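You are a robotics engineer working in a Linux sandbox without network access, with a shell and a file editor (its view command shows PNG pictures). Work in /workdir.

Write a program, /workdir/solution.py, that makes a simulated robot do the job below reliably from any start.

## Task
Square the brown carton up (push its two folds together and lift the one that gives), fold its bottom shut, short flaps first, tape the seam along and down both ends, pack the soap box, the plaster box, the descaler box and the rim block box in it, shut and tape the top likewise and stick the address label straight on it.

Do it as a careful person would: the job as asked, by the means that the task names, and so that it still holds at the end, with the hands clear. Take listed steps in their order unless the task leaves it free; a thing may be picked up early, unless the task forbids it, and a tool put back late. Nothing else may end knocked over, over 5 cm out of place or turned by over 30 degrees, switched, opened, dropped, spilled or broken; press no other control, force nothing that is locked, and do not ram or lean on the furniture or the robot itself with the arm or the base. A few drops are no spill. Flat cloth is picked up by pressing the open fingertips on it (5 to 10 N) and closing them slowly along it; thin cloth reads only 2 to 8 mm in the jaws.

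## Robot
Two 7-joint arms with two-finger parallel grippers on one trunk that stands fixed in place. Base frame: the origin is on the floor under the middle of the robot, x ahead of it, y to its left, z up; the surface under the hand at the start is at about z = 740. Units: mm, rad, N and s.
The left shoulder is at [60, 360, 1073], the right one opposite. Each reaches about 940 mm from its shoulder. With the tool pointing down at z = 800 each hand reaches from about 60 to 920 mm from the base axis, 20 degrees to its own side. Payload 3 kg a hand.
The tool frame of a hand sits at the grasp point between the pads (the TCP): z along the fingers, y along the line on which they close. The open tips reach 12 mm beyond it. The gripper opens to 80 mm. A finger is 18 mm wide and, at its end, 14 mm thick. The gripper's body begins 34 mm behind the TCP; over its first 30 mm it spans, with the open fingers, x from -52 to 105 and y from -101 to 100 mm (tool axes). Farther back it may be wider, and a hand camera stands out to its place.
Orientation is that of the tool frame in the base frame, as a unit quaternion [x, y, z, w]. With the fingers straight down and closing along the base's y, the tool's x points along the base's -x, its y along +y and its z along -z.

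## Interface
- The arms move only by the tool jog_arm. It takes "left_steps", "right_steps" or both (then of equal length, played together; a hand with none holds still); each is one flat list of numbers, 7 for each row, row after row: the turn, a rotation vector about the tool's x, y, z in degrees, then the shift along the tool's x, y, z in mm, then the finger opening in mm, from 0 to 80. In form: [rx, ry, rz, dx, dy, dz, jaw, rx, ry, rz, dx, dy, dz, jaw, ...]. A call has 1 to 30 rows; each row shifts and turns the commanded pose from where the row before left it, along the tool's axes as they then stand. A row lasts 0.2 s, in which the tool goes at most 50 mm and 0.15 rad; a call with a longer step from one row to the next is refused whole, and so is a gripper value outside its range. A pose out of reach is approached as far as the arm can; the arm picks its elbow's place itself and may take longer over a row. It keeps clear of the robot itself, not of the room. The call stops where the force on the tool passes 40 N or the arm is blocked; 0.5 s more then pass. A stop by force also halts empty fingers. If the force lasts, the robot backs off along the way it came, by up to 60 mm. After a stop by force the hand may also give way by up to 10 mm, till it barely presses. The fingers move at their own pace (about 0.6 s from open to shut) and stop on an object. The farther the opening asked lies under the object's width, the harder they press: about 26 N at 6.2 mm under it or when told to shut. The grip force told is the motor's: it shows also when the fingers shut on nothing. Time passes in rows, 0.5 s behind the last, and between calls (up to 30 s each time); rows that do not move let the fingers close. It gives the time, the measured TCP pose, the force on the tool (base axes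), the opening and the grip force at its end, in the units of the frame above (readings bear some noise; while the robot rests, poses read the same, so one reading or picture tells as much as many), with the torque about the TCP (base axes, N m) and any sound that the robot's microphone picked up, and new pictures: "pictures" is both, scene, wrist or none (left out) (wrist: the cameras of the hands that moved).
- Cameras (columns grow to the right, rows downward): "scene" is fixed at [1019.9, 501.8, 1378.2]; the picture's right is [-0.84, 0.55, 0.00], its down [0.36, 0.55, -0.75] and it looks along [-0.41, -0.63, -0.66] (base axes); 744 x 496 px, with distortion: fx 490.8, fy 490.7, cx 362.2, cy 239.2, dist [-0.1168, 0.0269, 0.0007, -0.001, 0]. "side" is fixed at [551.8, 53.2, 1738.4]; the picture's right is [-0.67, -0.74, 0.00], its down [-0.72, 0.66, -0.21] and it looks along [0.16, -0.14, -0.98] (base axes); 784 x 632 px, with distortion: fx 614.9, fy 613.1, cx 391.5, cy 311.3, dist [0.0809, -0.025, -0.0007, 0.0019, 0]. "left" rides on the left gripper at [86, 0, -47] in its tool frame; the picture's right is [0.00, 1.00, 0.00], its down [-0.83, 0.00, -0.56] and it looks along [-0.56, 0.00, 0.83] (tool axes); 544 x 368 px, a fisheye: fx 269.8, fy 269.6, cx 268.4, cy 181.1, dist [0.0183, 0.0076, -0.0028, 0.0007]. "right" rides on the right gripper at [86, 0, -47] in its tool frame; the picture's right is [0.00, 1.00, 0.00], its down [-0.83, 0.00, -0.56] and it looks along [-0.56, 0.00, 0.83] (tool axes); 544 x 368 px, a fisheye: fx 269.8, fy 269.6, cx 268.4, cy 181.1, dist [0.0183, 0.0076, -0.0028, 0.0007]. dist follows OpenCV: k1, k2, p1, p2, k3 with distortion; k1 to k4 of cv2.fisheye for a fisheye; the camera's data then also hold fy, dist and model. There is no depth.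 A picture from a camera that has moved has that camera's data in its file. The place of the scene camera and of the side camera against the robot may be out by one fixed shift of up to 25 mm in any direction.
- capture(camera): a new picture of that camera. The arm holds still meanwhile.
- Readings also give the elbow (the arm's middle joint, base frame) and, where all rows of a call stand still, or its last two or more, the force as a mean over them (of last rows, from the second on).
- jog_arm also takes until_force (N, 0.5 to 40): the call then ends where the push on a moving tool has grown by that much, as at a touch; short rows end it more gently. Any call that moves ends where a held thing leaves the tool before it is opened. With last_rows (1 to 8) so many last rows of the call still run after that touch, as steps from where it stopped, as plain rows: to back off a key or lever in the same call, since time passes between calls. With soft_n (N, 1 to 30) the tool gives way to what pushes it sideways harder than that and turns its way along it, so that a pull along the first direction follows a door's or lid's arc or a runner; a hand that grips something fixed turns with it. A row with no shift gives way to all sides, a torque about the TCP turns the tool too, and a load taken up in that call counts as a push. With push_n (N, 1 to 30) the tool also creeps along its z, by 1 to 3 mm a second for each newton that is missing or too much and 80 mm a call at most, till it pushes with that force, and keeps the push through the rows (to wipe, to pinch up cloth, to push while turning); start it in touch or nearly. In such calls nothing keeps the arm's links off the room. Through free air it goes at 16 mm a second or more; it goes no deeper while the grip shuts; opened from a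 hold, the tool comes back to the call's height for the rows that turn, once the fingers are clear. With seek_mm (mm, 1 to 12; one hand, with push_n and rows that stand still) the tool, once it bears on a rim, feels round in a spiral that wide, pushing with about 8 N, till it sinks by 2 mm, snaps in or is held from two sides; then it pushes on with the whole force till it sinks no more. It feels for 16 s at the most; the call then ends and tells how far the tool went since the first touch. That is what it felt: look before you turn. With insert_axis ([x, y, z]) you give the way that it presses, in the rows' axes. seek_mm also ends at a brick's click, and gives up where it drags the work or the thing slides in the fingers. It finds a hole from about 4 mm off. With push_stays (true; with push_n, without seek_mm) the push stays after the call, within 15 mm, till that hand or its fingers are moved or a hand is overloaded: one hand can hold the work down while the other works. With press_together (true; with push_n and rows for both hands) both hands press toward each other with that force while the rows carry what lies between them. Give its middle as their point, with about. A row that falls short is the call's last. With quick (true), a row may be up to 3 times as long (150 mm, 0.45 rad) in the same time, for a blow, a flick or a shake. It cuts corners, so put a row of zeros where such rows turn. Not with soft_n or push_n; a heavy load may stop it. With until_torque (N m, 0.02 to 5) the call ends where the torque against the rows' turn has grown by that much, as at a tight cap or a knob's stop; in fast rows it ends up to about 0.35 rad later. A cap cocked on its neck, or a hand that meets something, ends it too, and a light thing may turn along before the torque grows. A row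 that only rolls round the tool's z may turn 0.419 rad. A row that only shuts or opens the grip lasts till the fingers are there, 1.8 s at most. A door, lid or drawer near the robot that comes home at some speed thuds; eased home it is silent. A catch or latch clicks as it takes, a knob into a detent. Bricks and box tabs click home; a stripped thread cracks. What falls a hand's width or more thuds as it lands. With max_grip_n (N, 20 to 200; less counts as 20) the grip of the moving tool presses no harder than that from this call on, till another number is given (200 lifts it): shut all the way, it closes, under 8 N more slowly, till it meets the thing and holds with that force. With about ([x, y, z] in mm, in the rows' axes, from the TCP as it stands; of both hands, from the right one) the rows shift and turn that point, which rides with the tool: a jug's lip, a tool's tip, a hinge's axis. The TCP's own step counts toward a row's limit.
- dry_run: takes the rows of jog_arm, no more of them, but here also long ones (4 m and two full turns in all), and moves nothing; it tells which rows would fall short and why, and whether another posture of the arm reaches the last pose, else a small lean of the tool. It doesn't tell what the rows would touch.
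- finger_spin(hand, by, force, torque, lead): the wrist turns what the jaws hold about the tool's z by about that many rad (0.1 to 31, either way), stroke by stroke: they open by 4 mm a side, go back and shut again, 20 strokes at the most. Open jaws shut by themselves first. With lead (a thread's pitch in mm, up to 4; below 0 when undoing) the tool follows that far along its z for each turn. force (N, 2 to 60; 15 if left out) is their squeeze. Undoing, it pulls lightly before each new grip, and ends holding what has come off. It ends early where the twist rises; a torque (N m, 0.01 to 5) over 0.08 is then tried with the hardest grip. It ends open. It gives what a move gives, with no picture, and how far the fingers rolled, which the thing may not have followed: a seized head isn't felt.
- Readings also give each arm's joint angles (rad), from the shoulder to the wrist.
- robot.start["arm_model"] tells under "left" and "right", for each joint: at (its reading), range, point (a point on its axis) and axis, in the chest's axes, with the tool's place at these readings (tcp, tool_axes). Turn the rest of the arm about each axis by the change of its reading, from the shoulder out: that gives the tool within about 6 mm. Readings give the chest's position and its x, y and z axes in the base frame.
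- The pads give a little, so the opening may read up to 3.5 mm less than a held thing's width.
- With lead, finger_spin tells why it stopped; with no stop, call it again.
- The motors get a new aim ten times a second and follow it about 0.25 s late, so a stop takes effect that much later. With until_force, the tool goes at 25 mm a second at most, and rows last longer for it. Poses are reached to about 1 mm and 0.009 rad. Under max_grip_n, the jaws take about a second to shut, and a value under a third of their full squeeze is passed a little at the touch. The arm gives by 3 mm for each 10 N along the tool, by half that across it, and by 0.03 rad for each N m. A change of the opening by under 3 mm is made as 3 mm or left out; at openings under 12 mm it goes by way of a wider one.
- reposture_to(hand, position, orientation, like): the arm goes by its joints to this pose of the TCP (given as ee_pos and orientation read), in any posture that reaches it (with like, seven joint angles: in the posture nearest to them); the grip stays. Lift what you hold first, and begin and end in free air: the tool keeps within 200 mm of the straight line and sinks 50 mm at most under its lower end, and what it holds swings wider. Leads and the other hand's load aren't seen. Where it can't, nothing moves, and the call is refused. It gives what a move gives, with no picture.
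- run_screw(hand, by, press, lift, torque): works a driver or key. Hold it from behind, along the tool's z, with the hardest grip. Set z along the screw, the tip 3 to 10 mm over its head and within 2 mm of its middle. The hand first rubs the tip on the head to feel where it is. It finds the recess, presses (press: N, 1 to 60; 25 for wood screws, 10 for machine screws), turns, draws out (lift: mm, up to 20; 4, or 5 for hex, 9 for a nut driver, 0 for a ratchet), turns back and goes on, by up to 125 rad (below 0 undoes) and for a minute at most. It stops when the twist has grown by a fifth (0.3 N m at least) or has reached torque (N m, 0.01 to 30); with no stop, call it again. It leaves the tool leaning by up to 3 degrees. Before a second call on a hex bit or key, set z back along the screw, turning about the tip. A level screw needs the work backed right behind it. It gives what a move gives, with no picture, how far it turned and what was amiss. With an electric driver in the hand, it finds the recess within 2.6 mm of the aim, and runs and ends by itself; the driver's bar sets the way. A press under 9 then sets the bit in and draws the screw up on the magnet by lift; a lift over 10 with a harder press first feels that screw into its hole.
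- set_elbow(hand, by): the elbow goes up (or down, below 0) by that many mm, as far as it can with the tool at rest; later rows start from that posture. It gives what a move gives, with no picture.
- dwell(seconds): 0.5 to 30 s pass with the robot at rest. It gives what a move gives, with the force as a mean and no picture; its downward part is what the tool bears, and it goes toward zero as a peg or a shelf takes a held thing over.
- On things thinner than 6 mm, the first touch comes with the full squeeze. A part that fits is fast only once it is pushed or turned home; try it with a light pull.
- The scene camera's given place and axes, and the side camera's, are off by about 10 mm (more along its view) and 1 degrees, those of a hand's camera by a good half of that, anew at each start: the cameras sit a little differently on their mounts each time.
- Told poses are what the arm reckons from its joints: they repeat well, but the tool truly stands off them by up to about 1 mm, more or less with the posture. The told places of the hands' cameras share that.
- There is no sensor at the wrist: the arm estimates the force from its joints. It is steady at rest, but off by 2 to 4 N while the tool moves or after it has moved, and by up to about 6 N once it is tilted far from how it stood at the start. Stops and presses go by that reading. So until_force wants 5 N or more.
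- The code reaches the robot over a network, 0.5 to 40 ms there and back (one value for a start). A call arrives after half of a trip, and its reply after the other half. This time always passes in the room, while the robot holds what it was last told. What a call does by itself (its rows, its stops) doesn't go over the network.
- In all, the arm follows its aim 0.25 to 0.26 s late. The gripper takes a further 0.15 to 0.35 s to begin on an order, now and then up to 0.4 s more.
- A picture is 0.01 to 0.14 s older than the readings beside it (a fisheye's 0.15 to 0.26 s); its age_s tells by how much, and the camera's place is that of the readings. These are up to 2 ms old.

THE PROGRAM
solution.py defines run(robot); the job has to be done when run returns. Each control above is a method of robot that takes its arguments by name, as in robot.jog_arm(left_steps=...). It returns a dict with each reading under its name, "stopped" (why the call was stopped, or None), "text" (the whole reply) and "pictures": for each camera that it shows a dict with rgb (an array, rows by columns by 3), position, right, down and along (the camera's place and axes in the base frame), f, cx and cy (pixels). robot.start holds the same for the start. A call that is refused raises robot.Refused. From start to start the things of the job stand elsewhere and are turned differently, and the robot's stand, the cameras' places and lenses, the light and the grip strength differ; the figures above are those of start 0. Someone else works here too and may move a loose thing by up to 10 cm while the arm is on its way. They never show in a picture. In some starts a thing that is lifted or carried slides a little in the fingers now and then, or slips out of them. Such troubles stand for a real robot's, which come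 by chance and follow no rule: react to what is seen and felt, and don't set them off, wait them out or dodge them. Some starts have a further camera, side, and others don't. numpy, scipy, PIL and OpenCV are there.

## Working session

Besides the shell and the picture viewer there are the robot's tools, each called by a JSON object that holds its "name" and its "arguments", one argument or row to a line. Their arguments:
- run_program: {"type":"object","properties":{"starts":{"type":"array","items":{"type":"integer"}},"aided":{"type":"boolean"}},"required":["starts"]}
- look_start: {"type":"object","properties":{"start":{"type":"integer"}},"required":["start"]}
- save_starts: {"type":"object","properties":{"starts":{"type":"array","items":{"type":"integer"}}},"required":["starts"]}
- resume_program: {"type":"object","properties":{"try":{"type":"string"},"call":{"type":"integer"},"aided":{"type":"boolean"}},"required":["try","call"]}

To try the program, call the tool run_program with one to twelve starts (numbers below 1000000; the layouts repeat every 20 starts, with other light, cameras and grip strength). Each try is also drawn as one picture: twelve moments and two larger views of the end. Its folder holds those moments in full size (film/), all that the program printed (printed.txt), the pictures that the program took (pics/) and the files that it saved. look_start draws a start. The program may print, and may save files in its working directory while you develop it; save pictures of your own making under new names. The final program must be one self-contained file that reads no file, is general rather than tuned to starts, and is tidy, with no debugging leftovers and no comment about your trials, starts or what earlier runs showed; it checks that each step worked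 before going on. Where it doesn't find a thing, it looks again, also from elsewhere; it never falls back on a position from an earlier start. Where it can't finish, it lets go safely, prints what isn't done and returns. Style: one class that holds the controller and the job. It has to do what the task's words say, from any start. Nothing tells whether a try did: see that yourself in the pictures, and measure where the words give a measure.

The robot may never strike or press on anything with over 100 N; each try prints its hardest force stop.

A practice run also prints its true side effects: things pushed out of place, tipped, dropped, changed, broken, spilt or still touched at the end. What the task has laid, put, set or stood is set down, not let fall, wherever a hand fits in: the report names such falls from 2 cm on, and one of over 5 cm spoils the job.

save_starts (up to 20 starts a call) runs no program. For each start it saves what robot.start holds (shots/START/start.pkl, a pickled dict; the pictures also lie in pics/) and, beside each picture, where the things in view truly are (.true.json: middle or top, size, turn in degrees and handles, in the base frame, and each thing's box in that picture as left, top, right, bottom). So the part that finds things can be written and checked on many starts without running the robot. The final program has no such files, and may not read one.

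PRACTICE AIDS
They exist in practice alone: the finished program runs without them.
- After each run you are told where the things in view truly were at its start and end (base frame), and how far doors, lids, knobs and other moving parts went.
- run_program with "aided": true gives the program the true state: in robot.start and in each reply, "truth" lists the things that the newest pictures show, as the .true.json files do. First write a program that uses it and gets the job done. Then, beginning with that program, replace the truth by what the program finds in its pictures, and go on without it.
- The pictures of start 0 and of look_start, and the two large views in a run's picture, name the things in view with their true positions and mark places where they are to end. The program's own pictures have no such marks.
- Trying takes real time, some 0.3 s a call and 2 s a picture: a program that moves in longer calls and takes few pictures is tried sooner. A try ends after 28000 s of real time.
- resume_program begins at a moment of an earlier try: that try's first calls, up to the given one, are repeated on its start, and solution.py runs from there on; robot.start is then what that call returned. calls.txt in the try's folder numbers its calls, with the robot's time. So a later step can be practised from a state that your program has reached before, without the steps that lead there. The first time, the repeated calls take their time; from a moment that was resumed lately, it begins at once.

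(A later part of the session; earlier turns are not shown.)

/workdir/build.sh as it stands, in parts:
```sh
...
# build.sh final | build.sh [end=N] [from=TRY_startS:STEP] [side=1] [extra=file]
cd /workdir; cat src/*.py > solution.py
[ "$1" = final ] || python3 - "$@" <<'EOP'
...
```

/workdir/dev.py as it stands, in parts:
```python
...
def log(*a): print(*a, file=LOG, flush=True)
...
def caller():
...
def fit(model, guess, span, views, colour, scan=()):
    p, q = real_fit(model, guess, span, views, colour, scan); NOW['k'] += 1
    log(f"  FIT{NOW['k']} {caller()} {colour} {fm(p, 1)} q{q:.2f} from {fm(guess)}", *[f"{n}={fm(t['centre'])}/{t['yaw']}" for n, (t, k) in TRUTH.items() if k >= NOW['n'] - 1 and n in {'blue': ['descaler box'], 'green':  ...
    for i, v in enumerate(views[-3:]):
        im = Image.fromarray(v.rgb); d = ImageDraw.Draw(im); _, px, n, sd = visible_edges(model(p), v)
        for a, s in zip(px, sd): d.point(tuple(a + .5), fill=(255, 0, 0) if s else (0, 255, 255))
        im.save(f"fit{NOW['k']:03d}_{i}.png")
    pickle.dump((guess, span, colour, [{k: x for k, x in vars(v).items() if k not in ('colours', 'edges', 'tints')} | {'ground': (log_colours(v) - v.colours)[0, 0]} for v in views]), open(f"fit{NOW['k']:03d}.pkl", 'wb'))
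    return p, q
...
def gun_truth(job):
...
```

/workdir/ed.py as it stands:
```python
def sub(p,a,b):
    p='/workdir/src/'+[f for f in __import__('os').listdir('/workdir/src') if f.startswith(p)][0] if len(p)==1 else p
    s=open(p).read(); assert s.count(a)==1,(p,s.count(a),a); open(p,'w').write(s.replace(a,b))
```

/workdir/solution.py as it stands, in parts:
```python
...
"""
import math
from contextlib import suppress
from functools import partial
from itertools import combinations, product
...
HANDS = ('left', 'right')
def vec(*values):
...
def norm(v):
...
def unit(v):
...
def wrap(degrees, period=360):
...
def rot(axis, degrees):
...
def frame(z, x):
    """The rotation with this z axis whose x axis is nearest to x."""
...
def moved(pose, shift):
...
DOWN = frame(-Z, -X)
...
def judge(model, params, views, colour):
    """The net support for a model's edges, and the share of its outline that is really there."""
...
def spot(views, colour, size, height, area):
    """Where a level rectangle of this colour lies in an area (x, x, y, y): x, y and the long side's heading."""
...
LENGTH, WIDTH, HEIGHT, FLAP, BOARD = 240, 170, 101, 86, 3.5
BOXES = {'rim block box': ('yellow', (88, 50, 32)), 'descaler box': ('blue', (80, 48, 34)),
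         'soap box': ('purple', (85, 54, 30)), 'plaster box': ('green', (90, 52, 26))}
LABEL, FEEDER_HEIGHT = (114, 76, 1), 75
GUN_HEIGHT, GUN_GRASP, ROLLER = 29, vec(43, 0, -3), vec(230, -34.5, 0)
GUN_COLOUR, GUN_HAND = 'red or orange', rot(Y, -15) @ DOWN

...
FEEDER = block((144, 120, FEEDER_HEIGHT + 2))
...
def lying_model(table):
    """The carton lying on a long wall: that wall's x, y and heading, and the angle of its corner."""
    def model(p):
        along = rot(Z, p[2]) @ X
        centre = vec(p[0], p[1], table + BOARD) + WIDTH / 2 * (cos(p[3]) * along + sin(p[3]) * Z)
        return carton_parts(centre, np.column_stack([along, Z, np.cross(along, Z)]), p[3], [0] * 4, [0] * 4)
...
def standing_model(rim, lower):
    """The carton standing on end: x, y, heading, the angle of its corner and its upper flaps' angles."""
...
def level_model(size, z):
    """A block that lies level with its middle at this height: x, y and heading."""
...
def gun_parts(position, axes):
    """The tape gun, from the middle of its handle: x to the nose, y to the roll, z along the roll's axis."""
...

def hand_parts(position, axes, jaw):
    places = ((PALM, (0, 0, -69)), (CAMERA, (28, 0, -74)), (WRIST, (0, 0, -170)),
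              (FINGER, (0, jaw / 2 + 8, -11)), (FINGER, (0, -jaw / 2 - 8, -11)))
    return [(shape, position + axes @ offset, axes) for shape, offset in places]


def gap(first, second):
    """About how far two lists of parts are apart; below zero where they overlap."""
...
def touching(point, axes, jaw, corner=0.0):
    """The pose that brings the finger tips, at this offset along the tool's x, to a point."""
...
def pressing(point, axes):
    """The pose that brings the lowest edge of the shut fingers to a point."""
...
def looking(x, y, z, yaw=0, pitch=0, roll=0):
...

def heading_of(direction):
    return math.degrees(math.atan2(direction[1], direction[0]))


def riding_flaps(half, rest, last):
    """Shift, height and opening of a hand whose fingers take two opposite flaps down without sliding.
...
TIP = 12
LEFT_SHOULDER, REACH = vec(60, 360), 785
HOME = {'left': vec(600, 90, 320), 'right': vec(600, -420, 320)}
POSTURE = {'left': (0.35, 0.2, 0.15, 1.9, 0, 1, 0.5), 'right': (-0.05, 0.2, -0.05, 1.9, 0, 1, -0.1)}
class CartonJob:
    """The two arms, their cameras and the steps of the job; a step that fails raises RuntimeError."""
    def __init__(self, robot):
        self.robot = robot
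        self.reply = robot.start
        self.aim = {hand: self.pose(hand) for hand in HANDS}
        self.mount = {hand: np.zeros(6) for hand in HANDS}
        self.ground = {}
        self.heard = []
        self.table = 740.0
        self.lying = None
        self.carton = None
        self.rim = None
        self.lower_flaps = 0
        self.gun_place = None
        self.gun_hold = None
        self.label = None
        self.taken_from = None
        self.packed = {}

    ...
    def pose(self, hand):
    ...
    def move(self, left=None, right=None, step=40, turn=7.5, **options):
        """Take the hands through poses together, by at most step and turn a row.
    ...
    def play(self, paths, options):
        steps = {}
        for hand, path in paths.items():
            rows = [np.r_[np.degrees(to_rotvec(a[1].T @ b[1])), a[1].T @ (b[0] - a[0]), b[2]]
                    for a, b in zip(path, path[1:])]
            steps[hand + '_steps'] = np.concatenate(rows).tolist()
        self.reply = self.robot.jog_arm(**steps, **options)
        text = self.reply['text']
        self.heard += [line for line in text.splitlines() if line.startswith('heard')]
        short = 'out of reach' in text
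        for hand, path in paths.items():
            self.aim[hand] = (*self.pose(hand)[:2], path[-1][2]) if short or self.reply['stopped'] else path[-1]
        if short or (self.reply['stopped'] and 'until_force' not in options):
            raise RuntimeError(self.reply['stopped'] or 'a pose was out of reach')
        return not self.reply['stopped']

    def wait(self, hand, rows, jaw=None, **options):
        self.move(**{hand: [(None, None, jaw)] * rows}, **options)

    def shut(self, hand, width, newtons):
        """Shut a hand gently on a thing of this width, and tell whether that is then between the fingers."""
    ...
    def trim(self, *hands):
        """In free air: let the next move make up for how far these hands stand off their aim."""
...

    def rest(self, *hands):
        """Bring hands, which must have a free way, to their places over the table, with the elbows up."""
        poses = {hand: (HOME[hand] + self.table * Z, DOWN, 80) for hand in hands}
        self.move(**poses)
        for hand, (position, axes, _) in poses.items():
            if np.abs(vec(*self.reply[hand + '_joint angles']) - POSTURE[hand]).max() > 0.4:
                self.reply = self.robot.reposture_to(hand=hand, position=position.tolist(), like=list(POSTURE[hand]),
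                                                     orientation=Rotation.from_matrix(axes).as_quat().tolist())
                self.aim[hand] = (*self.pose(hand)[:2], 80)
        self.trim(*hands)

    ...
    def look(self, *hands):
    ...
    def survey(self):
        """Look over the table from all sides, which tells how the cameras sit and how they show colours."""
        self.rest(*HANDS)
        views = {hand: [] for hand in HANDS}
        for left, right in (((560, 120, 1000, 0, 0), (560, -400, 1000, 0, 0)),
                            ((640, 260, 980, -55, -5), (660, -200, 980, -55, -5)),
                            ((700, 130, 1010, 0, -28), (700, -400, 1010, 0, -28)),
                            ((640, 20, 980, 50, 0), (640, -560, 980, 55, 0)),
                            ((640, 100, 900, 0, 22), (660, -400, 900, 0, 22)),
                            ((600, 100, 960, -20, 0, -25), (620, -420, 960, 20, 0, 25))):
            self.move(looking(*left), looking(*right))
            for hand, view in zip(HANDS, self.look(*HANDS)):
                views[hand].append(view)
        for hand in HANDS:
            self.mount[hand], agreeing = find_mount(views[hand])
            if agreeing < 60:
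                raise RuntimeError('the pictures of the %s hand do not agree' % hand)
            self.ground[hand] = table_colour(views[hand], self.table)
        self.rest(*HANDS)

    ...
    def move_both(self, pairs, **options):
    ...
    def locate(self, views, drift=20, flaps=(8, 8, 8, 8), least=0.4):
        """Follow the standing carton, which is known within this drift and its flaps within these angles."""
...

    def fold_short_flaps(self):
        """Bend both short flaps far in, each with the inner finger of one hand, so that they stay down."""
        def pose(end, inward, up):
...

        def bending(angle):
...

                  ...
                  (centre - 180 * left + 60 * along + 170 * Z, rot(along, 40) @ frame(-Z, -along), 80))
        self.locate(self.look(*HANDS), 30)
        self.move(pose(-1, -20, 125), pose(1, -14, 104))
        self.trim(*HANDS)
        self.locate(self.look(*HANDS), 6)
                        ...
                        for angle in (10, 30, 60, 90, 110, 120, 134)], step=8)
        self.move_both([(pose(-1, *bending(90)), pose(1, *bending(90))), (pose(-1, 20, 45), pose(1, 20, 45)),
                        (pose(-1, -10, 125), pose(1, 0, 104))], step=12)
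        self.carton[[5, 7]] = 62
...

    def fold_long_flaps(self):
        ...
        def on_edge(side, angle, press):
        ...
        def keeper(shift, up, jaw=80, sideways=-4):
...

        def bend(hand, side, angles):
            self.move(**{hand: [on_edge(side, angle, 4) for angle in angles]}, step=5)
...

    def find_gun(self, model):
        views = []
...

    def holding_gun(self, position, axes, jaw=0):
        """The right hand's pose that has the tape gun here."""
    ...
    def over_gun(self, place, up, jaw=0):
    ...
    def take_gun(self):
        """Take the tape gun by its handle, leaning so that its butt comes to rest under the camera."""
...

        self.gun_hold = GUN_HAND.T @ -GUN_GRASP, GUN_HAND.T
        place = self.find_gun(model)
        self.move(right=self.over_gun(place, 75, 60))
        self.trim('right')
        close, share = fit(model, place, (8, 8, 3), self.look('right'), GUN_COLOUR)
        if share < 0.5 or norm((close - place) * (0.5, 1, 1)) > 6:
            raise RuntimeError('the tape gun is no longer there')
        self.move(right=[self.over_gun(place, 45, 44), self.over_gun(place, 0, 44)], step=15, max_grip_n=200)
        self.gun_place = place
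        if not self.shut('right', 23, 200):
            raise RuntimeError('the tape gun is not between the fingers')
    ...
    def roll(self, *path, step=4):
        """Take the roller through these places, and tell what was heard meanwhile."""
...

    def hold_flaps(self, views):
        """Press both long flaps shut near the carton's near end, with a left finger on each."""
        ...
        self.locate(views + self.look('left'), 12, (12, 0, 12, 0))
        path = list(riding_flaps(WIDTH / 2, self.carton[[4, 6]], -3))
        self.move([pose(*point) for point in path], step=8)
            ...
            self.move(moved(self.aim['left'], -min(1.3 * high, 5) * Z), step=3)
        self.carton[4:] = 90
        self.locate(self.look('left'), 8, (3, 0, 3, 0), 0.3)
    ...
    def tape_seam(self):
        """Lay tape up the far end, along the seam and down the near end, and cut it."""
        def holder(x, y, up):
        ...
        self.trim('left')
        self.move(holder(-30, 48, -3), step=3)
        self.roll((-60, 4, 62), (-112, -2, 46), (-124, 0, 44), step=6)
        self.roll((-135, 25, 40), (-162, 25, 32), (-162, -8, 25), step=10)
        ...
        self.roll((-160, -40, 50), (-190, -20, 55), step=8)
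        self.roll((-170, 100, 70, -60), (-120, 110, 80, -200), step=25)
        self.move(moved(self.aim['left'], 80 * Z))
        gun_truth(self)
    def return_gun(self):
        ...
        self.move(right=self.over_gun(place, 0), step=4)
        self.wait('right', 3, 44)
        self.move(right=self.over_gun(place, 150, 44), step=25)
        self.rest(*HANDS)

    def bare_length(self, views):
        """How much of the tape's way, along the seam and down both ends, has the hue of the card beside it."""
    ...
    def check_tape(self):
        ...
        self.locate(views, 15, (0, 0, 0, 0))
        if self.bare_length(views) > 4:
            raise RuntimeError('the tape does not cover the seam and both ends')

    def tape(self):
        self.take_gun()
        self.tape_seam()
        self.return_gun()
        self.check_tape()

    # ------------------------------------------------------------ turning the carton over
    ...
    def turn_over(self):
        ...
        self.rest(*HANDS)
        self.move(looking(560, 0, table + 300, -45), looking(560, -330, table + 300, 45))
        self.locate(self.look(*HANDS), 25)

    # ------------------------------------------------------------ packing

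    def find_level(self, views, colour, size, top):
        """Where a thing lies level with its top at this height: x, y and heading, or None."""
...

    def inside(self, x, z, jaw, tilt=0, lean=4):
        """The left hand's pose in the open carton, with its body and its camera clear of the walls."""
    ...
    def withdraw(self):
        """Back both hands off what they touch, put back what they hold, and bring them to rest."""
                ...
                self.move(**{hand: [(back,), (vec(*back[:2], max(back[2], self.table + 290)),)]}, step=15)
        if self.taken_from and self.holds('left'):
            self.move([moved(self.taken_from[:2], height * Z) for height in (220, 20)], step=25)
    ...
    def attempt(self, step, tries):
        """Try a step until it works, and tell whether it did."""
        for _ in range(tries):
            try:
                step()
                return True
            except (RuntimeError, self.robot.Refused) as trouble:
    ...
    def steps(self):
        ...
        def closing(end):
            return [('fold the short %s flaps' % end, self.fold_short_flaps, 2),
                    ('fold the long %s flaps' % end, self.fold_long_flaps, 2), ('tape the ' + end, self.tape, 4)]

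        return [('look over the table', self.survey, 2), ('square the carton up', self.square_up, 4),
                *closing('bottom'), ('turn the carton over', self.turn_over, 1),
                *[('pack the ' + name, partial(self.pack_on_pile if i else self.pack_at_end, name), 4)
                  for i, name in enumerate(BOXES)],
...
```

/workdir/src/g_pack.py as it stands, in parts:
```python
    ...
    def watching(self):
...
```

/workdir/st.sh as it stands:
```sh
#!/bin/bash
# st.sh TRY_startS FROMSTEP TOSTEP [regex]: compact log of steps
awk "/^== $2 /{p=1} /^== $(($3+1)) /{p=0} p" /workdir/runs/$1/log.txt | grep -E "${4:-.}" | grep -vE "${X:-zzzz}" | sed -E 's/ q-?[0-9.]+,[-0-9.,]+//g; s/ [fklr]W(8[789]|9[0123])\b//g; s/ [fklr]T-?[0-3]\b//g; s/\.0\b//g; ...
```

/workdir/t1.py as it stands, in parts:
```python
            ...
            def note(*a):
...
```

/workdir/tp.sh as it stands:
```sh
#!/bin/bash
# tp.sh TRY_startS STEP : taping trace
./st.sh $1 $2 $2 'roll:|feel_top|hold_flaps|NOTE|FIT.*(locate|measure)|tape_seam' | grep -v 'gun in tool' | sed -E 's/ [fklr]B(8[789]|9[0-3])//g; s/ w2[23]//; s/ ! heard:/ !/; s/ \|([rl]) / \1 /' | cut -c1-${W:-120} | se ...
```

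```bash
cd /workdir && cat > /tmp/e.py <<'E'
import sys; sys.path.insert(0,'/workdir')
from ed import sub
def between(f,a,b,new):
    p='/workdir/src/'+[x for x in __import__('os').listdir('/workdir/src') if x.startswith(f)][0]
    s=open(p).read(); i=s.index(a); j=s.index(b,i) if b else len(s); open(p,'w').write(s[:i]+new+s[j:])
sub('a','import math\n','import math\nimport re\n')
between('c',"        text = self.reply['text']","    def wait(",'''        text, stopped = self.reply['text'], self.reply['stopped']
        self.heard += [line for line in text.splitlines() if line.startswith('heard')]
        short = re.search(r'out of reach.*?row (\\d+).*?short by ([\\d.]+) mm and ([\\d.]+) rad', text)
        for hand, path in paths.items():
            self.aim[hand] = (*self.pose(hand)[:2], path[-1][2]) if short or stopped else path[-1]
        if stopped and 'until_force' not in options:
            raise RuntimeError(stopped)
        if short and (float(short[2]) > 10 or float(short[3]) > 0.08):
            raise RuntimeError('a pose was out of reach')
        left_over = {hand: path[int(short[1]) + 1:] for hand, path in paths.items()} if short and not stopped else {}
        return self.move(**left_over, **options) if any(left_over.values()) else not stopped

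''')
sub('c','''def heading_of(direction):
    return math.degrees(math.atan2(direction[1], direction[0]))
''','''def toppling(face, way, axes):
    """The poses of shut fingers that tip a thing over by a push on this point of its side."""
    return [touching(face + reach * way + up * Z, axes, 0) for reach, up in ((-32, 0), (-8, 0), (15, 8), (50, 14))]
''')
sub('c','''        self.gun_hold = None
''','''        self.gun_hold = None
        self.taped = False
''')
sub('c','''    def rest(self, *hands):''','''    def stroke(self, hand, path):
        """Come down carefully on the first of these poses, go through the others and rise again."""
        self.move(**{hand: [moved(path[0], 200 * Z)] * 5 + [moved(path[0], 65 * Z)]}, max_grip_n=200)
        self.trim(hand)
        if not self.move(**{hand: path[0]}, step=5, until_force=10):
            raise RuntimeError('the fingers meet something on their way down')
        self.move(**{hand: path[1:]}, step=5)
        self.move(**{hand: [moved(path[-1], 20 * Z), moved(path[-1], 220 * Z)]})

    def rest(self, *hands):''')
# flaps
sub('e','''    def fold_short_flaps(self):''','''    def review(self):
        """Look at the standing carton afresh, however far its flaps are folded."""
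        self.move(looking(560, 0, self.rim + 200, -45), looking(560, -330, self.rim + 200, 45))
        views, model = self.look(*HANDS), standing_model(self.rim, self.lower_flaps)
        fits = [fit(model, (*self.carton[:4], *flaps), (35, 35, 12, 5, 12, 12, 12, 12), views, 'brown', range(4, 8))[0]
                for flaps in FLAP_STAGES]
        self.carton = max(fits, key=lambda p: judge(model, p, views, 'brown')[0])
        self.locate(views, 8, (10, 10, 10, 10))

    def fold_short_flaps(self):''')
sub('b','''LABEL, FEEDER_HEIGHT =''','''FLAP_STAGES = (0, 0, 0, 0), (0, 65, 0, 65), (0, 88, 40, 88), (42, 88, 35, 88), (90, 90, 90, 90)
LABEL, FEEDER_HEIGHT =''')
sub('b','''GUN_COLOUR, GUN_HAND =''','''GUN_STANCES = (GUN_HEIGHT, np.eye(3)), (18, rot(Y, -7) @ rot(X, 90)), (32, rot(Y, -20) @ rot(X, -90))
GUN_COLOUR, GUN_HAND =''')
sub('b','''def hand_parts(''','''def resting_gun(table, height, turn):
    """The tape gun on the table, flat or on an edge: its handle's x, y and heading."""
    return lambda p: gun_parts(vec(p[0], p[1], table + height), rot(Z, p[2]) @ turn)


def hand_parts(''')
sub('e','''        self.move_both([(pose(-1, *bending(90)), pose(1, *bending(90))), (pose(-1, 20, 45), pose(1, 20, 45)),
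''','''        self.move_both([(pose(-1, 39, 6), pose(1, 39, 6)), (pose(-1, 20, 45), pose(1, 20, 45)),
''')
sub('e','''        self.locate(self.look(*HANDS), 30)
        self.move(pose(-1, -20, 125)''','''        self.locate(self.look(*HANDS), 30)
        self.taped = False
        self.move(pose(-1, -20, 125)''')
between('e',"        def bend(hand, side, angles):",None,'''        def bend(hand, side, first, last):
            self.move(**{hand: [on_edge(side, angle, 4) for angle in np.linspace(first, last, 6)]}, step=5)

        def land(hand, side):
            angle = self.carton[5 + side] if self.carton[5 + side] > 12 else 0
            self.move(**{hand: on_edge(side, angle, -18)}, step=20)
            self.trim(hand)
            self.move(**{hand: on_edge(side, angle, -2)}, step=5)
            self.move(**{hand: on_edge(side, angle, 4)}, step=2)
            return angle

        centre, along, left = self.place()
        self.move([pose(1, -70, 170, 30, -125), pose(1, -110, 110, 60, -125)])
        if self.carton[6] < 30:
            self.move(right=[(centre - 40 * left + 190 * Z, rot(along, 15) @ frame(-Z, -along), 80),
                             keeper(0, 170, 80, 5)])
            self.locate(self.look(*HANDS), 6, (4, 10, 4, 10))
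            self.move(right=[keeper(0, 130, 80, 5), keeper(0, 70)], step=25)
            self.trim('right')
            self.move(right=[keeper(*point) for point in riding_flaps(LENGTH / 2, self.carton[[7, 5]], -8)], step=8)
            self.carton[[5, 7]] = 91
            self.locate(self.look(*HANDS), 15, (6, 0, 6, 0))
            self.move(pose(1, -50, 125, 80, -135))
            bend('left', 1, land('left', 1), 45)
            out = self.aim['right'][1][:, 2]
            self.move(right=[moved(self.aim['right'], -30 * out), moved(self.aim['right'], -120 * out),
                             pose(-1, -30, 130, 70, -100), on_edge(-1, 0, -25)], step=15)
            bend('left', 1, 52, 86)
            self.move([on_edge(1, angle, 0) for angle in (70, 55, 40)]
                      + [on_edge(1, 30, -50), pose(1, -80, 130, 50, -125)], step=12)
            self.carton[5:] = 88, 40, 88
        else:
            self.move(right=[pose(-1, -60, 170, 45, -100), on_edge(-1, 0, -25)], step=25)
        self.locate(self.look(*HANDS), 12, (6, 6, 12, 6))
        bend('right', -1, land('right', -1), 45)
        bend('right', -1, 52, 86)
        self.move(right=[on_edge(-1, angle, 0) for angle in (70, 55, 40)] + [on_edge(-1, 30, -60)], step=12)
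        self.move(right=[pose(-1, -60, 170, 45, -100)])
        self.rest(*HANDS)
        self.review()
        if self.carton[[4, 6]].min() < 28:
            raise RuntimeError('a long flap springs back too far')
''')
# tape
between('f',"    def find_gun(","    def holding_gun(",'''    def find_gun(self):
        """Where the tape gun lies; if it has fallen on an edge, it is tipped flat again first."""
        for _ in range(3):
            views = []
            for place in ((600, -480, self.table + 270, -20, -10), (660, -560, self.table + 250, 20, -10)):
                self.move(right=looking(*place))
                views += self.look('right')
            found = []
            for (height, turn), back in product(GUN_STANCES, (0, 180)):
                model = resting_gun(self.table, height, turn)
                guess = spot(views, 'red', (128, 24), self.table + height + 11, (560, 1000, -800, -380))
                if guess is None:
                    raise RuntimeError('the tape gun is not to be seen')
                place, _ = fit(model, guess - (0, 0, back), (12, 12, 8), views, GUN_COLOUR)
                found.append((judge(model, place, views, GUN_COLOUR)[0], place, model(place)[1]))
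            _, place, (_, roll, axes) = max(found, key=lambda entry: entry[0])
            if axes[2, 2] > 0.5:
                return place
            self.stroke('right', toppling(roll + 24 * axes[:, 2] + 36 * Z, -axes[:, 2],
                                          rot(Z, place[2]) @ rot(Y, -30) @ DOWN))
        raise RuntimeError('the tape gun does not lie flat')

''')
between('f',"        def model(p):\n            return gun_parts(vec(p[0], p[1], self.table + GUN_HEIGHT)","        if share < 0.5 or norm((close",'''        self.gun_hold = GUN_HAND.T @ -GUN_GRASP, GUN_HAND.T
        place = self.find_gun()
        self.move(right=self.over_gun(place, 75, 60))
        self.trim('right')
        close, share = fit(resting_gun(self.table, *GUN_STANCES[0]), place, (8, 8, 3), self.look('right'), GUN_COLOUR)
''')
sub('f','''        self.gun_place = place
''','''        if self.gun_place is None:
            self.gun_place = place
''')
sub('f','''        self.wait('right', 3, 44)
''','''        self.wait('right', 3, 44)
        self.gun_place = None
''')
between('f',"        path = list(riding_flaps(WIDTH","        self.carton[4:] = 90",'''        idle = self.force('left')[2]
        self.move([pose(*point) for point in riding_flaps(WIDTH / 2, self.carton[[4, 6]], -3)], step=8)
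        self.bear_down(idle)
''')
sub('f','''    def hold_flaps(self, views):''','''    def bear_down(self, idle):
        """Press the left fingers on the flaps until these are shut and the carton cannot slide."""
        for _ in range(3):
            position, axes, _ = self.pose('left')
            high = (position + axes @ vec(9, 0, TIP))[2] - self.rim - 2.2
            force = self.force('left')[2] - idle
            deeper = max(1.3 * high, (19 - force) / 2)
            if deeper < 1 or force > 27:
                return
            self.move(moved(self.aim['left'], -min(deeper, 6) * Z), step=3)

    def hold_flaps(self, views):''')
sub('f','''        self.move(holder(-30, 48, -3), step=3)
''','''        idle = self.force('left')[2]
        self.move(holder(-30, 48, -5), step=3)
        self.bear_down(idle)
''')
sub('f','''        self.roll((-170, 100, 70, -60), (-120, 110, 80, -200), step=25)
''','''        self.taped = True
        self.roll((-170, 100, 70, -60), (-120, 110, 80, -200), step=25)
''')
sub('f','''        if self.bare_length(views) > 4:
            raise RuntimeError('the tape does not cover the seam and both ends')

    def tape(self):
        self.take_gun()
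        self.tape_seam()
        self.return_gun()
        self.check_tape()
''','''        self.taped = self.bare_length(views) <= 4
        if not self.taped:
            raise RuntimeError('the tape does not cover the seam and both ends')

    def tape(self):
        """Tape the seam unless that is done, and put the gun back unless it is in its place."""
        if not self.taped or self.gun_place is not None:
            self.take_gun()
            if not self.taped:
                self.tape_seam()
            self.return_gun()
        self.check_tape()
''')
sub('f','''        self.move(looking(560, 0, table + 300, -45), looking(560, -330, table + 300, 45))
        self.locate(self.look(*HANDS), 25)
''','''        self.review()
        if self.carton[4:].max() > 25:
            raise RuntimeError('the carton does not stand open')
''')
# packing
between('g',"    def find_level(","    def inside(",'''    def find_level(self, views, colour, stances):
        """A thing that lies level in one of these ways (size, top): its x, y, heading and size, or None."""
        best, least = None, 0.45
        for size, top in stances:
            guess = spot(views, colour, size[:2], top, (520, 1030, -160, 460)) if least < 0.75 else None
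            if guess is not None:
                found, share = fit(level_model(size, top - size[2] / 2), guess, (14, 14, 10), views, colour)
                if share > least:
                    best, least = np.r_[found, size], share + 0.05
        return best

    def look_round(self, name):
        """Find the label and the boxes that are not packed, looking further while the one named is missing."""
        things = {key: (colour, [(size, self.table + size[2]) for size in ((a, b, c), (a, c, b), (b, c, a))])
                  for key, (colour, (a, b, c)) in BOXES.items() if key not in self.packed}
        things['label'] = 'white', [(LABEL, self.table + FEEDER_HEIGHT)]
        for places in (((700, 110, 0, -20), (690, 210, -35, -15)), ((600, 100, 0, -25), (740, 20, 30, -10)),
                       ((620, 300, 0, -20), (760, 240, -20, 0))):
            views = []
            for x, y, yaw, pitch in places:
                self.move(looking(x, y, self.table + 260, yaw, pitch))
                views += self.look('left')
            found = {key: self.find_level(views, *thing) for key, thing in things.items()}
            if found['label'] is not None:
                self.label = np.r_[found['label'][:2], wrap(found['label'][2], 180)]
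            if found[name] is not None and self.label is not None:
                return {key: box for key, box in found.items() if key in BOXES and box is not None}
        raise RuntimeError('the %s is not to be seen' % name)

    def box_parts(self, box):
        return level_model(box[3:], self.table + box[5] / 2)(box)

    def obstacles(self, boxes):
        axes = rot(Z, self.label[2])
        parts = [(FEEDER, vec(*self.label[:2], self.table + FEEDER_HEIGHT / 2) + 14 * axes[:, 0], axes)]
        parts += standing_model(self.rim, self.lower_flaps)(self.carton)
        return parts + [part for box in boxes for part in self.box_parts(box)]

    def over_box(self, box, up, jaw=None):
        """The left hand's pose for taking a box by its long sides, the camera to the left."""
        left = rot(Z, 90 + wrap(box[2] - 90, 180)) @ X
        axes = rot(np.cross(left, Z), -4) @ frame(-Z, left)
        return vec(*box[:2], self.table + box[5] - 5 + up), axes, box[4] + 20 if jaw is None else jaw

    def room_at(self, box, others):
        """How much the hand has to spare, in room and in reach, when it takes a box that lies here."""
        return min(REACH - norm(box[:2] - LEFT_SHOULDER), gap(hand_parts(*self.over_box(box, 0)), others))

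    def freest(self, paths, others):
        """Of these paths for the hand, the first that keeps well clear of the other things, or else the best."""
        return max(paths, key=lambda path: min(12, *(gap(hand_parts(*pose), others) for pose in path)))

    def drag_box(self, box, others):
        """Press the shut fingers on a box and slide it to the nearest spot where it can be taken."""
        def free(shift, spare):
            places = [box + part * np.r_[shift, 0, 0, 0] for part in np.linspace(0, 1, 6)]
            if places[-1][0] < 630 or self.room_at(places[-1], others) < spare:
                return False
            gaps = [gap(self.box_parts(place), others) for place in places]
            return min(gaps) >= min(8, gaps[0])

        shifts = [reach * rot(Z, turn) @ X for reach in range(20, 200, 15) for turn in range(0, 360, 20)]
        shift = next((shift for spare in (14, 5) for shift in shifts if free(shift, spare)), None)
        if shift is None:
            raise RuntimeError('there is no room to take a box')
        top = vec(*box[:2], self.table + box[5]) - 6 * unit(shift)
        points = top + 6 * Z, top - 3 * Z, top - 3 * Z + shift
        self.stroke('left', self.freest([[pressing(point, axes) for point in points] for axes in LEANING], others))

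    def topple_box(self, box, others):
        """Tip a box that has fallen on a side or an end flat again, to where it has more room."""
        def room(way):
            fallen = np.r_[box[:2] + way[:2] * (box[4] + box[5] + 20) / 2, box[2:4], box[5] + 20, box[4]]
            return min(15, fallen[0] - 600, gap(self.box_parts(fallen), others))

        way = max((rot(Z, 180 + wrap(box[2] + 90, 180) + turn) @ X for turn in (0, 180)), key=room)
        face = vec(*box[:2], self.table + box[5] - 12) - box[4] / 2 * way
        self.stroke('left', self.freest([toppling(face, way, axes) for axes in LEANING], others))

    def take_box(self, name):
        colour, size = BOXES[name]
        for _ in range(5):
            boxes = self.look_round(name)
            box = boxes.pop(name)
            others = self.obstacles(boxes.values())
            self.note('room', name, self.room_at(box, others))
            if box[5] > size[2]:
                self.topple_box(box, others)
            elif self.room_at(box, others) < 2:
                self.drag_box(box, others)
            else:
                break
        else:
            raise RuntimeError('the %s does not come to lie clear' % name)
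        self.move([self.over_box(box, 220), self.over_box(box, 65)])
        self.trim('left')
        close, share = fit(level_model(size, self.table + size[2] / 2), box[:3], (8, 8, 5), self.look('left'), colour)
        if share < 0.45 or norm(close - box[:3]) > 8:
            raise RuntimeError('the %s is no longer there' % name)
        box[:3] = close
        self.move(self.over_box(box, 30), step=15)
        if not self.move(self.over_box(box, 0), step=5, until_force=10):
            raise RuntimeError('the fingers meet something beside the %s' % name)
        self.taken_from = self.over_box(box, 0)
        if not self.shut('left', size[1], 20):
            raise RuntimeError('the %s is not between the fingers' % name)
        self.move([self.over_box(box, 20, 0), self.over_box(box, 215, 0)], step=25)

''')
sub('c','''HOME = {''','''LEANING = [rot(Z, yaw) @ rot(Y, -lean) @ turn
           for turn in (frame(-Z, Y), DOWN) for lean in (15, 25) for yaw in (0, -25, 25)]
HOME = {''')
between('z',"        for hand in HANDS:\n            position, axes, _ = self.pose(hand)","        if self.taken_from and",'''        backs = {}
        for hand in HANDS:
            position, axes, _ = self.pose(hand)
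            self.aim[hand] = position, axes, self.aim[hand][2]
            backs[hand] = position - 20 * axes[:, 2]
        ups = {hand: (vec(*back[:2], max(back[2], self.table + 300, (self.rim or 0) + 120)),)
               for hand, back in backs.items()}
        for hand in HANDS:
            with suppress(RuntimeError):
                self.move(**{hand: [(backs[hand],), ups[hand]]}, step=15)
        self.move(**ups, step=15)
''')
between('z',"        for _ in range(tries):","                return True",'''        for tried in range(tries):
            try:
                if tried and self.carton is not None:
                    self.review()
                    self.rest(*HANDS)
                step()
''')
sub('z',"('tape the ' + end, self.tape, 4)","('tape the ' + end, self.tape, 6)")
sub('z',"self.turn_over, 1)","self.turn_over, 2)")
sub('z',"name), 4)","name), 6)")
sub('z',"self.fold_short_flaps, 2)","self.fold_short_flaps, 3)")
sub('z',"self.fold_long_flaps, 2)","self.fold_long_flaps, 3)")
E
python3 /tmp/e.py && cat >> ed.py <<'E'
def between(f,a,b,new):
    p='/workdir/src/'+[x for x in __import__('os').listdir('/workdir/src') if x.startswith(f)][0]
    s=open(p).read(); i=s.index(a); j=s.index(b,i) if b else len(s); open(p,'w').write(s[:i]+new+s[j:])
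E
python3 - <<'E'
s=open('/workdir/dev.py').read()
s=s.replace("for i, v in enumerate(views[-3:]):","for i, v in enumerate(views[-3:] if sys._getframe(1).f_code.co_name not in ('review', '<listcomp>', 'find_gun') else []):")
s=s.replace("    log(f\"  FIT{NOW['k']}","    if not caller().startswith(('review', 'find_gun')): log(f\"  FIT{NOW['k']}")
open('/workdir/dev.py','w').write(s)
E
cat > x1.py <<'E'
_steps=CartonJob.steps
def steps(job):
    job.gun_place=vec(701,-616,10); job.taped=True
    job.carton=vec(702,-159,-20,90,90,90,90,90)
    job.aim={h:job.pose(h) for h in HANDS}; job.withdraw(); job.review(); job.rest(*HANDS)
    return _steps(job)
CartonJob.steps=steps
E
./build.sh from=078_start1:13 extra=x1.py; python3 -m pyflakes solution.py 2>/dev/null | head; sed -n 355,360p runs/078_start1/calls.txt | cut -c1-100
```

```text
resume 078_start1 call 303
355 783.6 s jog_arm
356 785.8 s jog_arm
357 787.9 s jog_arm
358 791.0 s jog_arm
359 794.7 s jog_arm
360 796.7 s reposture_to
```

{"name": "resume_program", "arguments": {
  "try": "078_start1",
  "call": 356,
  "aided": true
}}

```text
start 1: the program ran to its end; ended at 911 s after 63 calls; force stops 0; side effects: none; picture: runs/079_start1/film.png
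truly, at the start (base frame, mm): brown carton middle [718.0, -209.0, 742.0], turned -72.0 degrees; soap box middle [816.0, 4.0, 755.0], turned -110.0 degrees; brown carton inside top [675.0, -223.0, 828.0], turned -72.0 degrees; plaster box middle [777.0, 166.0, 753.0], turned -106.0 degrees; descaler box middle [682.0, 33.0, 757.0], turned -87.0 degrees; rim block box middle [655.0, 186.0, 756.0], turned -81.0 degrees; address label middle [916.0, 106.0, 815.0], turned -103.0 degrees; brown carton left bottom flap middle [621.0, -203.0, 749.0], turned to 0.0 degrees (shut 90.0, open 0.0); brown carton front bottom flap middle [628.0, -238.0, 742.0], turned to 0.0 degrees (shut 90.0, open 0.0); brown carton left wall middle [707.0, -176.0, 749.0], turned to 2.0 degrees (shut 90.0, open 0.0); brown carton back bottom flap middle [679.0, -400.0, 752.0], turned to 0.0 degrees (shut 90.0, open 0.0); brown carton back wall middle [769.0, -371.0, 752.0], turned to 178.0 degrees (shut 90.0, open 0.0); brown carton left top flap middle [793.0, -149.0, 749.0], turned to 0.0 degrees (shut 90.0, open 0.0); brown carton front top flap middle [807.0, -181.0, 742.0], turned to 0.0 degrees (shut 90.0, open 0.0); label feeder middle [942.0, 100.0, 777.0], turned -103.0 degrees
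truly, at the end (base frame, mm): brown carton middle [718.0, -72.0, 792.0], turned -20.0 degrees; soap box middle [679.0, -178.0, 792.0], turned -110.0 degrees; brown carton inside top [689.0, -153.0, 748.0], turned -20.0 degrees; plaster box middle [680.0, -177.0, 820.0], turned -111.0 degrees; descaler box middle [680.0, -179.0, 760.0], turned -110.0 degrees; rim block box middle [765.0, -207.0, 763.0], turned -110.0 degrees; address label middle [704.0, -110.0, 845.0], turned -109.0 degrees; brown carton left top flap middle [616.0, -127.0, 839.0], turned to 90.0 degrees (shut 90.0, open 0.0); brown carton front top flap middle [704.0, -112.0, 843.0], turned to 90.2 degrees (shut 90.0, open 0.0); brown carton back top flap middle [676.0, -195.0, 843.0], turned to 90.2 degrees (shut 90.0, open 0.0); brown carton back wall middle [661.0, -236.0, 792.0], turned to 90.7 degrees (shut 90.0, open 0.0); brown carton left wall middle [575.0, -112.0, 792.0], turned to 89.3 degrees (shut 90.0, open 0.0); brown carton right top flap middle [764.0, -181.0, 839.0], turned to 90.0 degrees (shut 90.0, open 0.0); brown carton left bottom flap middle [616.0, -126.0, 745.0], turned to 89.7 degrees (shut 90.0, open 0.0); red tape gun middle [785.0, -583.0, 769.0], turned 10.0 degrees; brown carton front bottom flap middle [704.0, -112.0, 742.0], turned to 90.0 degrees (shut 90.0, open 0.0)
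truly, parts that move: brown carton left bottom flap turns from 90 (shut) to 0 (open) degrees: 0 at the start, 0 to 122.5 on the way, 89.7 at the end; brown carton front bottom flap turns from 90 (shut) to 0 (open) degrees: 0 at the start, 0 to 90.3 on the way, 90 at the end; brown carton left wall turns from 90 (shut) to 0 (open) degrees: 2 at the start, 2 to 126.8 on the way, 89.3 at the end; brown carton back bottom flap turns from 90 (shut) to 0 (open) degrees: 0 at the start, -0.7 to 90.3 on the way, 90 at the end; brown carton back wall turns from 90 (shut) to 0 (open) degrees: 178 at the start, 53.2 to 178 on the way, 90.7 at the end; brown carton left top flap turns from 90 (shut) to 0 (open) degrees: 0 at the start, 0 to 137.2 on the way, 90 at the end; brown carton front top flap turns from 90 (shut) to 0 (open) degrees: 0 at the start, -2.4 to 90.3 on the way, 90.2 at the end; brown carton back top flap turns from 90 (shut) to 0 (open) degrees: 0 at the start, -1.9 to 90.3 on the way, 90.2 at the end
```

```bash
cd /workdir && X='find_gun:|look_round' ./st.sh 079_start1 13 15 | sed -E 's/ [fklr][BT]-?[0-9]+//g' | cut -c1-130 | grep -vE 'gun in|contrast|rest |shut '
```

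```text
== 13 tape the top
316 take_gun |r 741,-612,841 F-1,0,-0 w60 h-20 c=691,-153.5
317 take_gun |r 741,-612,842 F-1,-0,0 w60 h-20 c=691,-153.5
  FIT13 take_gun red or orange 701.1,-619.7,10.4 q0.75 red tape gun=784,-589,769/10 
318 take_gun |r 742,-611,766 F1,1,-0 w44 h-20 c=691,-153.5
321 take_gun |r 742,-611,917 F-0,-0,-5 w22 h-20 c=691,-153.5
322 take_gun |r 690,-520,1010 F1,0,-5 w22 h-20 c=691,-153.5
324 return_gun |r 744,-607,792 F-0,1,-3 w22 h-20 c=691,-153.5
325 return_gun |r 744,-608,768 F1,-0,-1 w22 h-20 c=691,-153.5
326 return_gun |r 744,-608,768 F-0,-1,1 w44 h-20 c=691,-153.5
327 return_gun |r 743,-608,917 F-1,0,-1 w44 h-20 c=691,-153.5
329 check_tape |l 557,-85,932 F1,-1,0 w80 h-20 c=691,-153.5
330 check_tape |l 557,-85,932 F2,-1,-0 w80 h-20 c=691,-153.5
332 check_tape |r 783,-282,952 F0,-0,0 w80 h-20 c=691,-153.5
333 check_tape |r 782,-283,952 F0,0,0 w80 h-20 c=691,-153.5
334 check_tape |r 680,-362,992 F1,1,0 w80 h-20 c=691,-153.5
  FIT14 locate 690.2,-152.8,-19.7,90.9,89.4,91.9,89.7,96.8 q0.82 h-20 c=691,-153.5
== done; resume step 14 at call 335
== 14 peel the label
  FIT15 find_level white 914.9,104.5,167.5 q0.90 address label=916,106,815/-103 
340 peel_label |l 823,125,853 F2,-2,-0 w40 h-20 c=691,-153.5
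341 peel_label |l 823,125,853 F2,-1,1 w40 h-20 c=691,-153.5
  FIT16 peel_label white 917,104.2,-12.9 q0.93 address label=916,106,815/-103 
342 peel_label |l 868,115,824 F0,-2,-0 w40 h-20 c=691,-153.5
343 peel_label |l 873,114,839 F6,-3,6 w0 h-20 c=691,-153.5
344 peel_label |l 889,110,938 F4,-1,-1 w0 h-20 c=691,-153.5
345 peel_label |l 809,128,993 F3,-2,0 w0 h-20 c=691,-153.5
346 peel_label |l 809,128,993 F3,-1,-0 w0 h-20 c=691,-153.5
== done; resume step 15 at call 346
== 15 stick the label on
347 lay_label |l 697,-109,962 F1,-3,-1 w0 h-20 c=691,-153.5
348 lay_label |l 668,-99,875 F3,-1,0 w0 h-20 c=689.5,-153
349 lay_label |l 671,-100,876 F0,-3,-2 w14 h-20 c=689.5,-153.5
350 lay_label |l 617,-80,908 F2,-1,-1 w14 h-20 c=689.5,-153.5
351 lay_label |l 674,-100,952 F-0,-1,-1 w0 h-20 c=689.5,-153.5
352 lay_label |l 674,-100,952 F-0,-0,-1 w0 h-20 c=689.5,-153.5
  FIT17 lay_label white 703.9,-111,-19.3 q0.95 address label=704,-110,845/-109 
353 lay_label |l 746,-127,878 F2,-2,0 w0 h-20 c=689.5,-153.5
354 lay_label |l 746,-127,861 F1,1,3 w0 h-20 c=689.5,-153.5
  NOTE dab 0.8,0.6,3.2
355 lay_label |l 746,-126,886 F2,-0,-0 w0 h-20 c=689.5,-153.5
356 lay_label |l 711,-114,876 F2,-3,-0 w0 h-20 c=689.5,-153.5
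357 lay_label |l 711,-114,861 F0,1,5 w0 h-20 c=689.5,-153.5
  NOTE dab 0,0.6,5.2
358 lay_label |l 711,-114,887 F-0,-1,-0 w0 h-20 c=689.5,-153.5
359 lay_label |l 674,-100,878 F2,-1,-1 w0 h-20 c=689.5,-153.5
360 lay_label |l 674,-101,861 F0,-0,6 w0 h-20 c=689.5,-153.5
  NOTE dab 0.5,-0.2,5.7
361 lay_label |l 675,-101,888 F0,-1,0 w0 h-20 c=689.5,-154
362 lay_label |l 710,-113,953 F0,-2,-1 w0 h-20 c=689.5,-154
363 lay_label |l 710,-114,952 F2,-1,-0 w80 h-20 c=689.5,-154
364 lay_label |l 710,-114,952 F2,-1,-0 w80 h-20 c=689.5,-154
  FIT18 lay_label white 703.7,-111.1,-19.5 q0.95 address label=704,-110,845/-109 
== done; resume step 16 at call 365
```

```bash
cd /workdir && head -16 runs/079_start1/log.txt | sed -E 's/ q-?[0-9.]+,[-0-9.,]+//g; s/ [fklr][BTW]-?[0-9]+//g' | cut -c1-150; ./tp.sh 078_start1 13 | tail -22 | sed -E 's/ [fklr][BTW]-?[0-9]+//g' | cut -c1-80
```

```text
[304] 786s withdraw:1469 |l 682,-85,1040 F0,-2,-0 w80 TR fw=720,-72,792/-20/90 c=691.0,-153.5
[305] 790s withdraw:1469 |r 734,-613,1039 F0,0,-1 w22 TR fw=720,-72,792/-20/90 c=691.0,-153.5
[306] 791s withdraw:1470 |l 682,-85,1040 F-1,-2,-2 w80 |r 734,-612,1039 F-0,0,-0 w22 TR fw=720,-72,792/-20/90 c=691.0,-153.5
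[307] 795s rest:633 |l 600,90,1060 F2,-2,-2 w80 |r 600,-421,1059 F1,-1,-0 w80 TR fw=720,-72,792/-20/90 c=691.0,-153.5
[308] 797s rest:636 |l 600,90,1060 F2,1,-2 w80 TR fw=720,-72,792/-20/90 c=691.0,-153.5
[309] 799s review:841 |l 560,0,1042 F-1,0,-2 w80 |r 560,-330,1042 F-0,-1,0 w80 TR fw=720,-72,792/-20/90 c=691.0,-153.5
[310] 799s review:842 |l 560,0,1042 F-1,0,-2 w80 |r 560,-330,1042 F-0,-1,0 w80 TR fw=720,-72,792/-20/90 c=691.0,-153.5
  FIT6 locate:834 brown 690.8,-154.2,-19.8,90.6,89.4,91.9,89.7,96.8 q0.96 from 691,-155,-20,90,90,85,88,97 TR fw=720,-72,792/-20/90 c=691.0,-153.5
[311] 806s rest:633 |l 600,90,1060 F1,0,0 w80 |r 600,-420,1060 F-0,-0,1 w80 TR fw=720,-72,792/-20/90 c=691.0,-153.5
== 13 tape the top
[312] 807s find_gun:947 |r 600,-479,1011 F1,0,-0 w80 TR fw=720,-72,792/-20/90 c=691.0,-153.5
[313] 808s find_gun:948 |r 599,-480,1010 F1,0,-1 w80 TR fw=720,-72,792/-20/90 c=691.0,-153.5
[314] 810s find_gun:947 |r 660,-560,990 F0,-0,0 w80 TR fw=720,-72,792/-20/90 c=691.0,-153.5
[315] 810s find_gun:948 |r 659,-560,990 F0,-0,-0 w80 TR fw=720,-72,792/-20/90 c=691.0,-153.5
[316] 813s take_gun:976 |r 741,-612,841 F-1,0,-0 w60 TR fw=720,-72,792/-20/90 c=691.0,-153.5
[317] 814s take_gun:978 |r 741,-612,842 F-1,-0,0 w60 TR fw=720,-72,792/-20/90 c=691.0,-153.5
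  NOTE creep 7 5.3
335 roll r 687,-151,1051 F3,-2,12 ! rip, rip, rip h-20 c=687,-154
336 tape_seam l 622,-134,884 F2,-0,-0 w25 h-20 c=687,-154
337 tape_seam l 678,-98,876 F1,-1,-1 w79 h-20 c=687,-154
338 tape_seam l 678,-98,860 F1,-1,6 w79 h-20 c=687,-154
339 roll r 525,-92,1018 F3,-2,6 ! rip, rip, rip, rip h-20
340 roll r 465,-70,1002 F2,-1,0 w24 ! rip, rip h-20
341 roll r 387,-41,947 F2,0,-2 h-20
342 roll r 399,-46,947 F2,-1,-3 ! rip h-20
343 roll r 399,-46,935 F2,-1,-2 h-20
344 roll r 399,-44,927 F2,-1,-4 h-20
345 roll r 398,-45,919 F1,-0,-3 h-20
346 roll r 399,-45,911 F2,0,-3 h-20
347 roll r 422,-53,916 F1,-0,-3 h-20
348 roll r 442,-61,942 F0,-1,-4 h-20
349 roll r 467,-70,964 F0,-0,-4 h-20
350 roll r 494,-81,980 F0,-0,-3 h-20
351 roll r 434,-59,1000 F2,-0,-4 h-20
352 roll r 509,-300,1148 F1,0,-4 ! snap h-20
353 tape_seam l 677,-98,935 F0,-2,-1 w79 h-20 c=702.5,-159
  NOTE TROUBLE row 8 (right hand): the held thing left the tool
  NOTE TROUBLE the tape gun is no longer there
```

```bash
cd /workdir; cat > x1.py <<'E'
_steps=CartonJob.steps
def steps(job):
    def drop_gun(roll):
        job.take_gun(); p=job.gun_place
        job.move(right=job.over_gun(p,120),step=25)
        job.move(right=job.holding_gun(vec(p[0],p[1],740+95),rot(Z,p[2])@rot(X,roll)),step=15)
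        job.wait('right',4,60); job.move(right=moved(job.aim['right'],150*Z)); job.rest('right'); gun_truth(job)
        job.take_gun(); job.return_gun(); gun_truth(job)
    def drop_box(name,axis,turn,up):
        job.move(right=job.watching()); job.take_box(name); p,R,_=job.taken_from
        job.move((vec(720,200,740+up+60),R,0)); job.move((vec(720,200,740+up),rot(R[:,axis],turn)@R,0),step=15)
        job.wait('left',4,80); job.taken_from=None; job.move(moved(job.aim['left'],150*Z)); job.rest('left')
    S=_steps(job)
    S[6:8]=[('g+',lambda:drop_gun(68),1),('g-',lambda:drop_gun(-68),1),('b',lambda:drop_box('rim block box',0,72,105),1),S[6],('b2',lambda:drop_box('descaler box',1,75,85),1),S[7]]
    return S
CartonJob.steps=steps
E
./build.sh from=078_start8:6 end=12 extra=x1.py
```

```text
resume 078_start8 call 164
```

{"name": "resume_program", "arguments": {
  "try": "078_start8",
  "call": 164,
  "aided": true
}}

```text
start 8: the program ran to its end; ended at 515 s after 85 calls; force stops 0; side effects: none; picture: runs/080_start8/film.png
truly, at the start (base frame, mm): brown carton middle [760.0, -165.0, 742.0], turned -90.0 degrees; soap box middle [770.0, 40.0, 755.0], turned -87.0 degrees; brown carton inside top [715.0, -165.0, 828.0], turned -90.0 degrees; plaster box middle [770.0, 165.0, 753.0], turned -94.0 degrees; descaler box middle [675.0, 40.0, 757.0], turned -92.0 degrees; rim block box middle [675.0, 165.0, 756.0], turned -85.0 degrees; address label middle [895.0, 70.0, 815.0], turned -90.0 degrees; brown carton back bottom flap middle [666.0, -335.0, 752.0], turned to 0.0 degrees (shut 90.0, open 0.0); brown carton right bottom flap middle [670.0, -370.0, 745.0], turned to -0.0 degrees (shut 90.0, open 0.0); brown carton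 back wall middle [760.0, -335.0, 752.0], turned to 178.0 degrees (shut 90.0, open 0.0); brown carton front bottom flap middle [666.0, -165.0, 742.0], turned to 0.0 degrees (shut 90.0, open 0.0); brown carton right wall middle [760.0, -370.0, 745.0], turned to 2.0 degrees (shut 90.0, open 0.0); brown carton left bottom flap middle [670.0, -130.0, 749.0], turned to 0.0 degrees (shut 90.0, open 0.0); brown carton left wall middle [760.0, -130.0, 749.0], turned to 2.0 degrees (shut 90.0, open 0.0); label feeder middle [921.0, 70.0, 777.0], turned -90.0 degrees; brown carton back top flap middle [854.0, -335.0, 752.0], turned to 0.0 degrees (shut 90.0, open 0.0)
truly, at the end (base frame, mm): brown carton middle [659.0, -62.0, 792.0], turned -19.0 degrees; soap box middle [770.0, 40.0, 755.0], turned -87.0 degrees; brown carton inside top [631.0, -144.0, 748.0], turned -19.0 degrees; plaster box middle [770.0, 165.0, 753.0], turned -94.0 degrees; descaler box middle [675.0, 40.0, 757.0], turned -92.0 degrees; rim block box middle [675.0, 165.0, 756.0], turned -85.0 degrees; address label middle [895.0, 70.0, 815.0], turned -90.0 degrees; red tape gun middle [882.0, -721.0, 769.0], turned 16.0 degrees; brown carton front top flap middle [659.0, -62.0, 886.0], turned to 0.1 degrees (shut 90.0, open 0.0); brown carton left top flap middle [518.0, -105.0, 882.0], turned to 0.0 degrees (shut 90.0, open 0.0); brown carton left wall middle [518.0, -105.0, 792.0], turned to 88.3 degrees (shut 90.0, open 0.0); brown carton right top flap middle [748.0, -184.0, 882.0], turned to 1.2 degrees (shut 90.0, open 0.0); brown carton back top flap middle [607.0, -228.0, 886.0], turned to 0.1 degrees (shut 90.0, open 0.0); brown carton front bottom flap middle [645.0, -103.0, 742.0], turned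 to 90.2 degrees (shut 90.0, open 0.0); brown carton left bottom flap middle [559.0, -118.0, 746.0], turned to 89.9 degrees (shut 90.0, open 0.0); brown carton right wall middle [748.0, -185.0, 792.0], turned to 88.3 degrees (shut 90.0, open 0.0)
truly, parts that move: brown carton back bottom flap turns from 90 (shut) to 0 (open) degrees: 0 at the start, -0.9 to 90.3 on the way, 90.2 at the end; brown carton right bottom flap turns from 90 (shut) to 0 (open) degrees: -0 at the start, -0.1 to 140.9 on the way, 90 at the end; brown carton back wall turns from 90 (shut) to 0 (open) degrees: 178 at the start, 54 to 178 on the way, 91.7 at the end; brown carton front bottom flap turns from 90 (shut) to 0 (open) degrees: 0 at the start, -0.5 to 90.3 on the way, 90.2 at the end; brown carton right wall turns from 90 (shut) to 0 (open) degrees: 2 at the start, 2 to 126 on the way, 88.3 at the end; brown carton left bottom flap turns from 90 (shut) to 0 (open) degrees: 0 at the start, 0 to 124.5 on the way, 89.9 at the end; brown carton left wall turns from 90 (shut) to 0 (open) degrees: 2 at the start, 2 to 126 on the way, 88.3 at the end; brown carton back top flap turns from 90 (shut) to 0 (open) degrees: 0 at the start, -1.4 to 2 on the way, 0.1 at the end
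Trouble: a pose was out of reach
```

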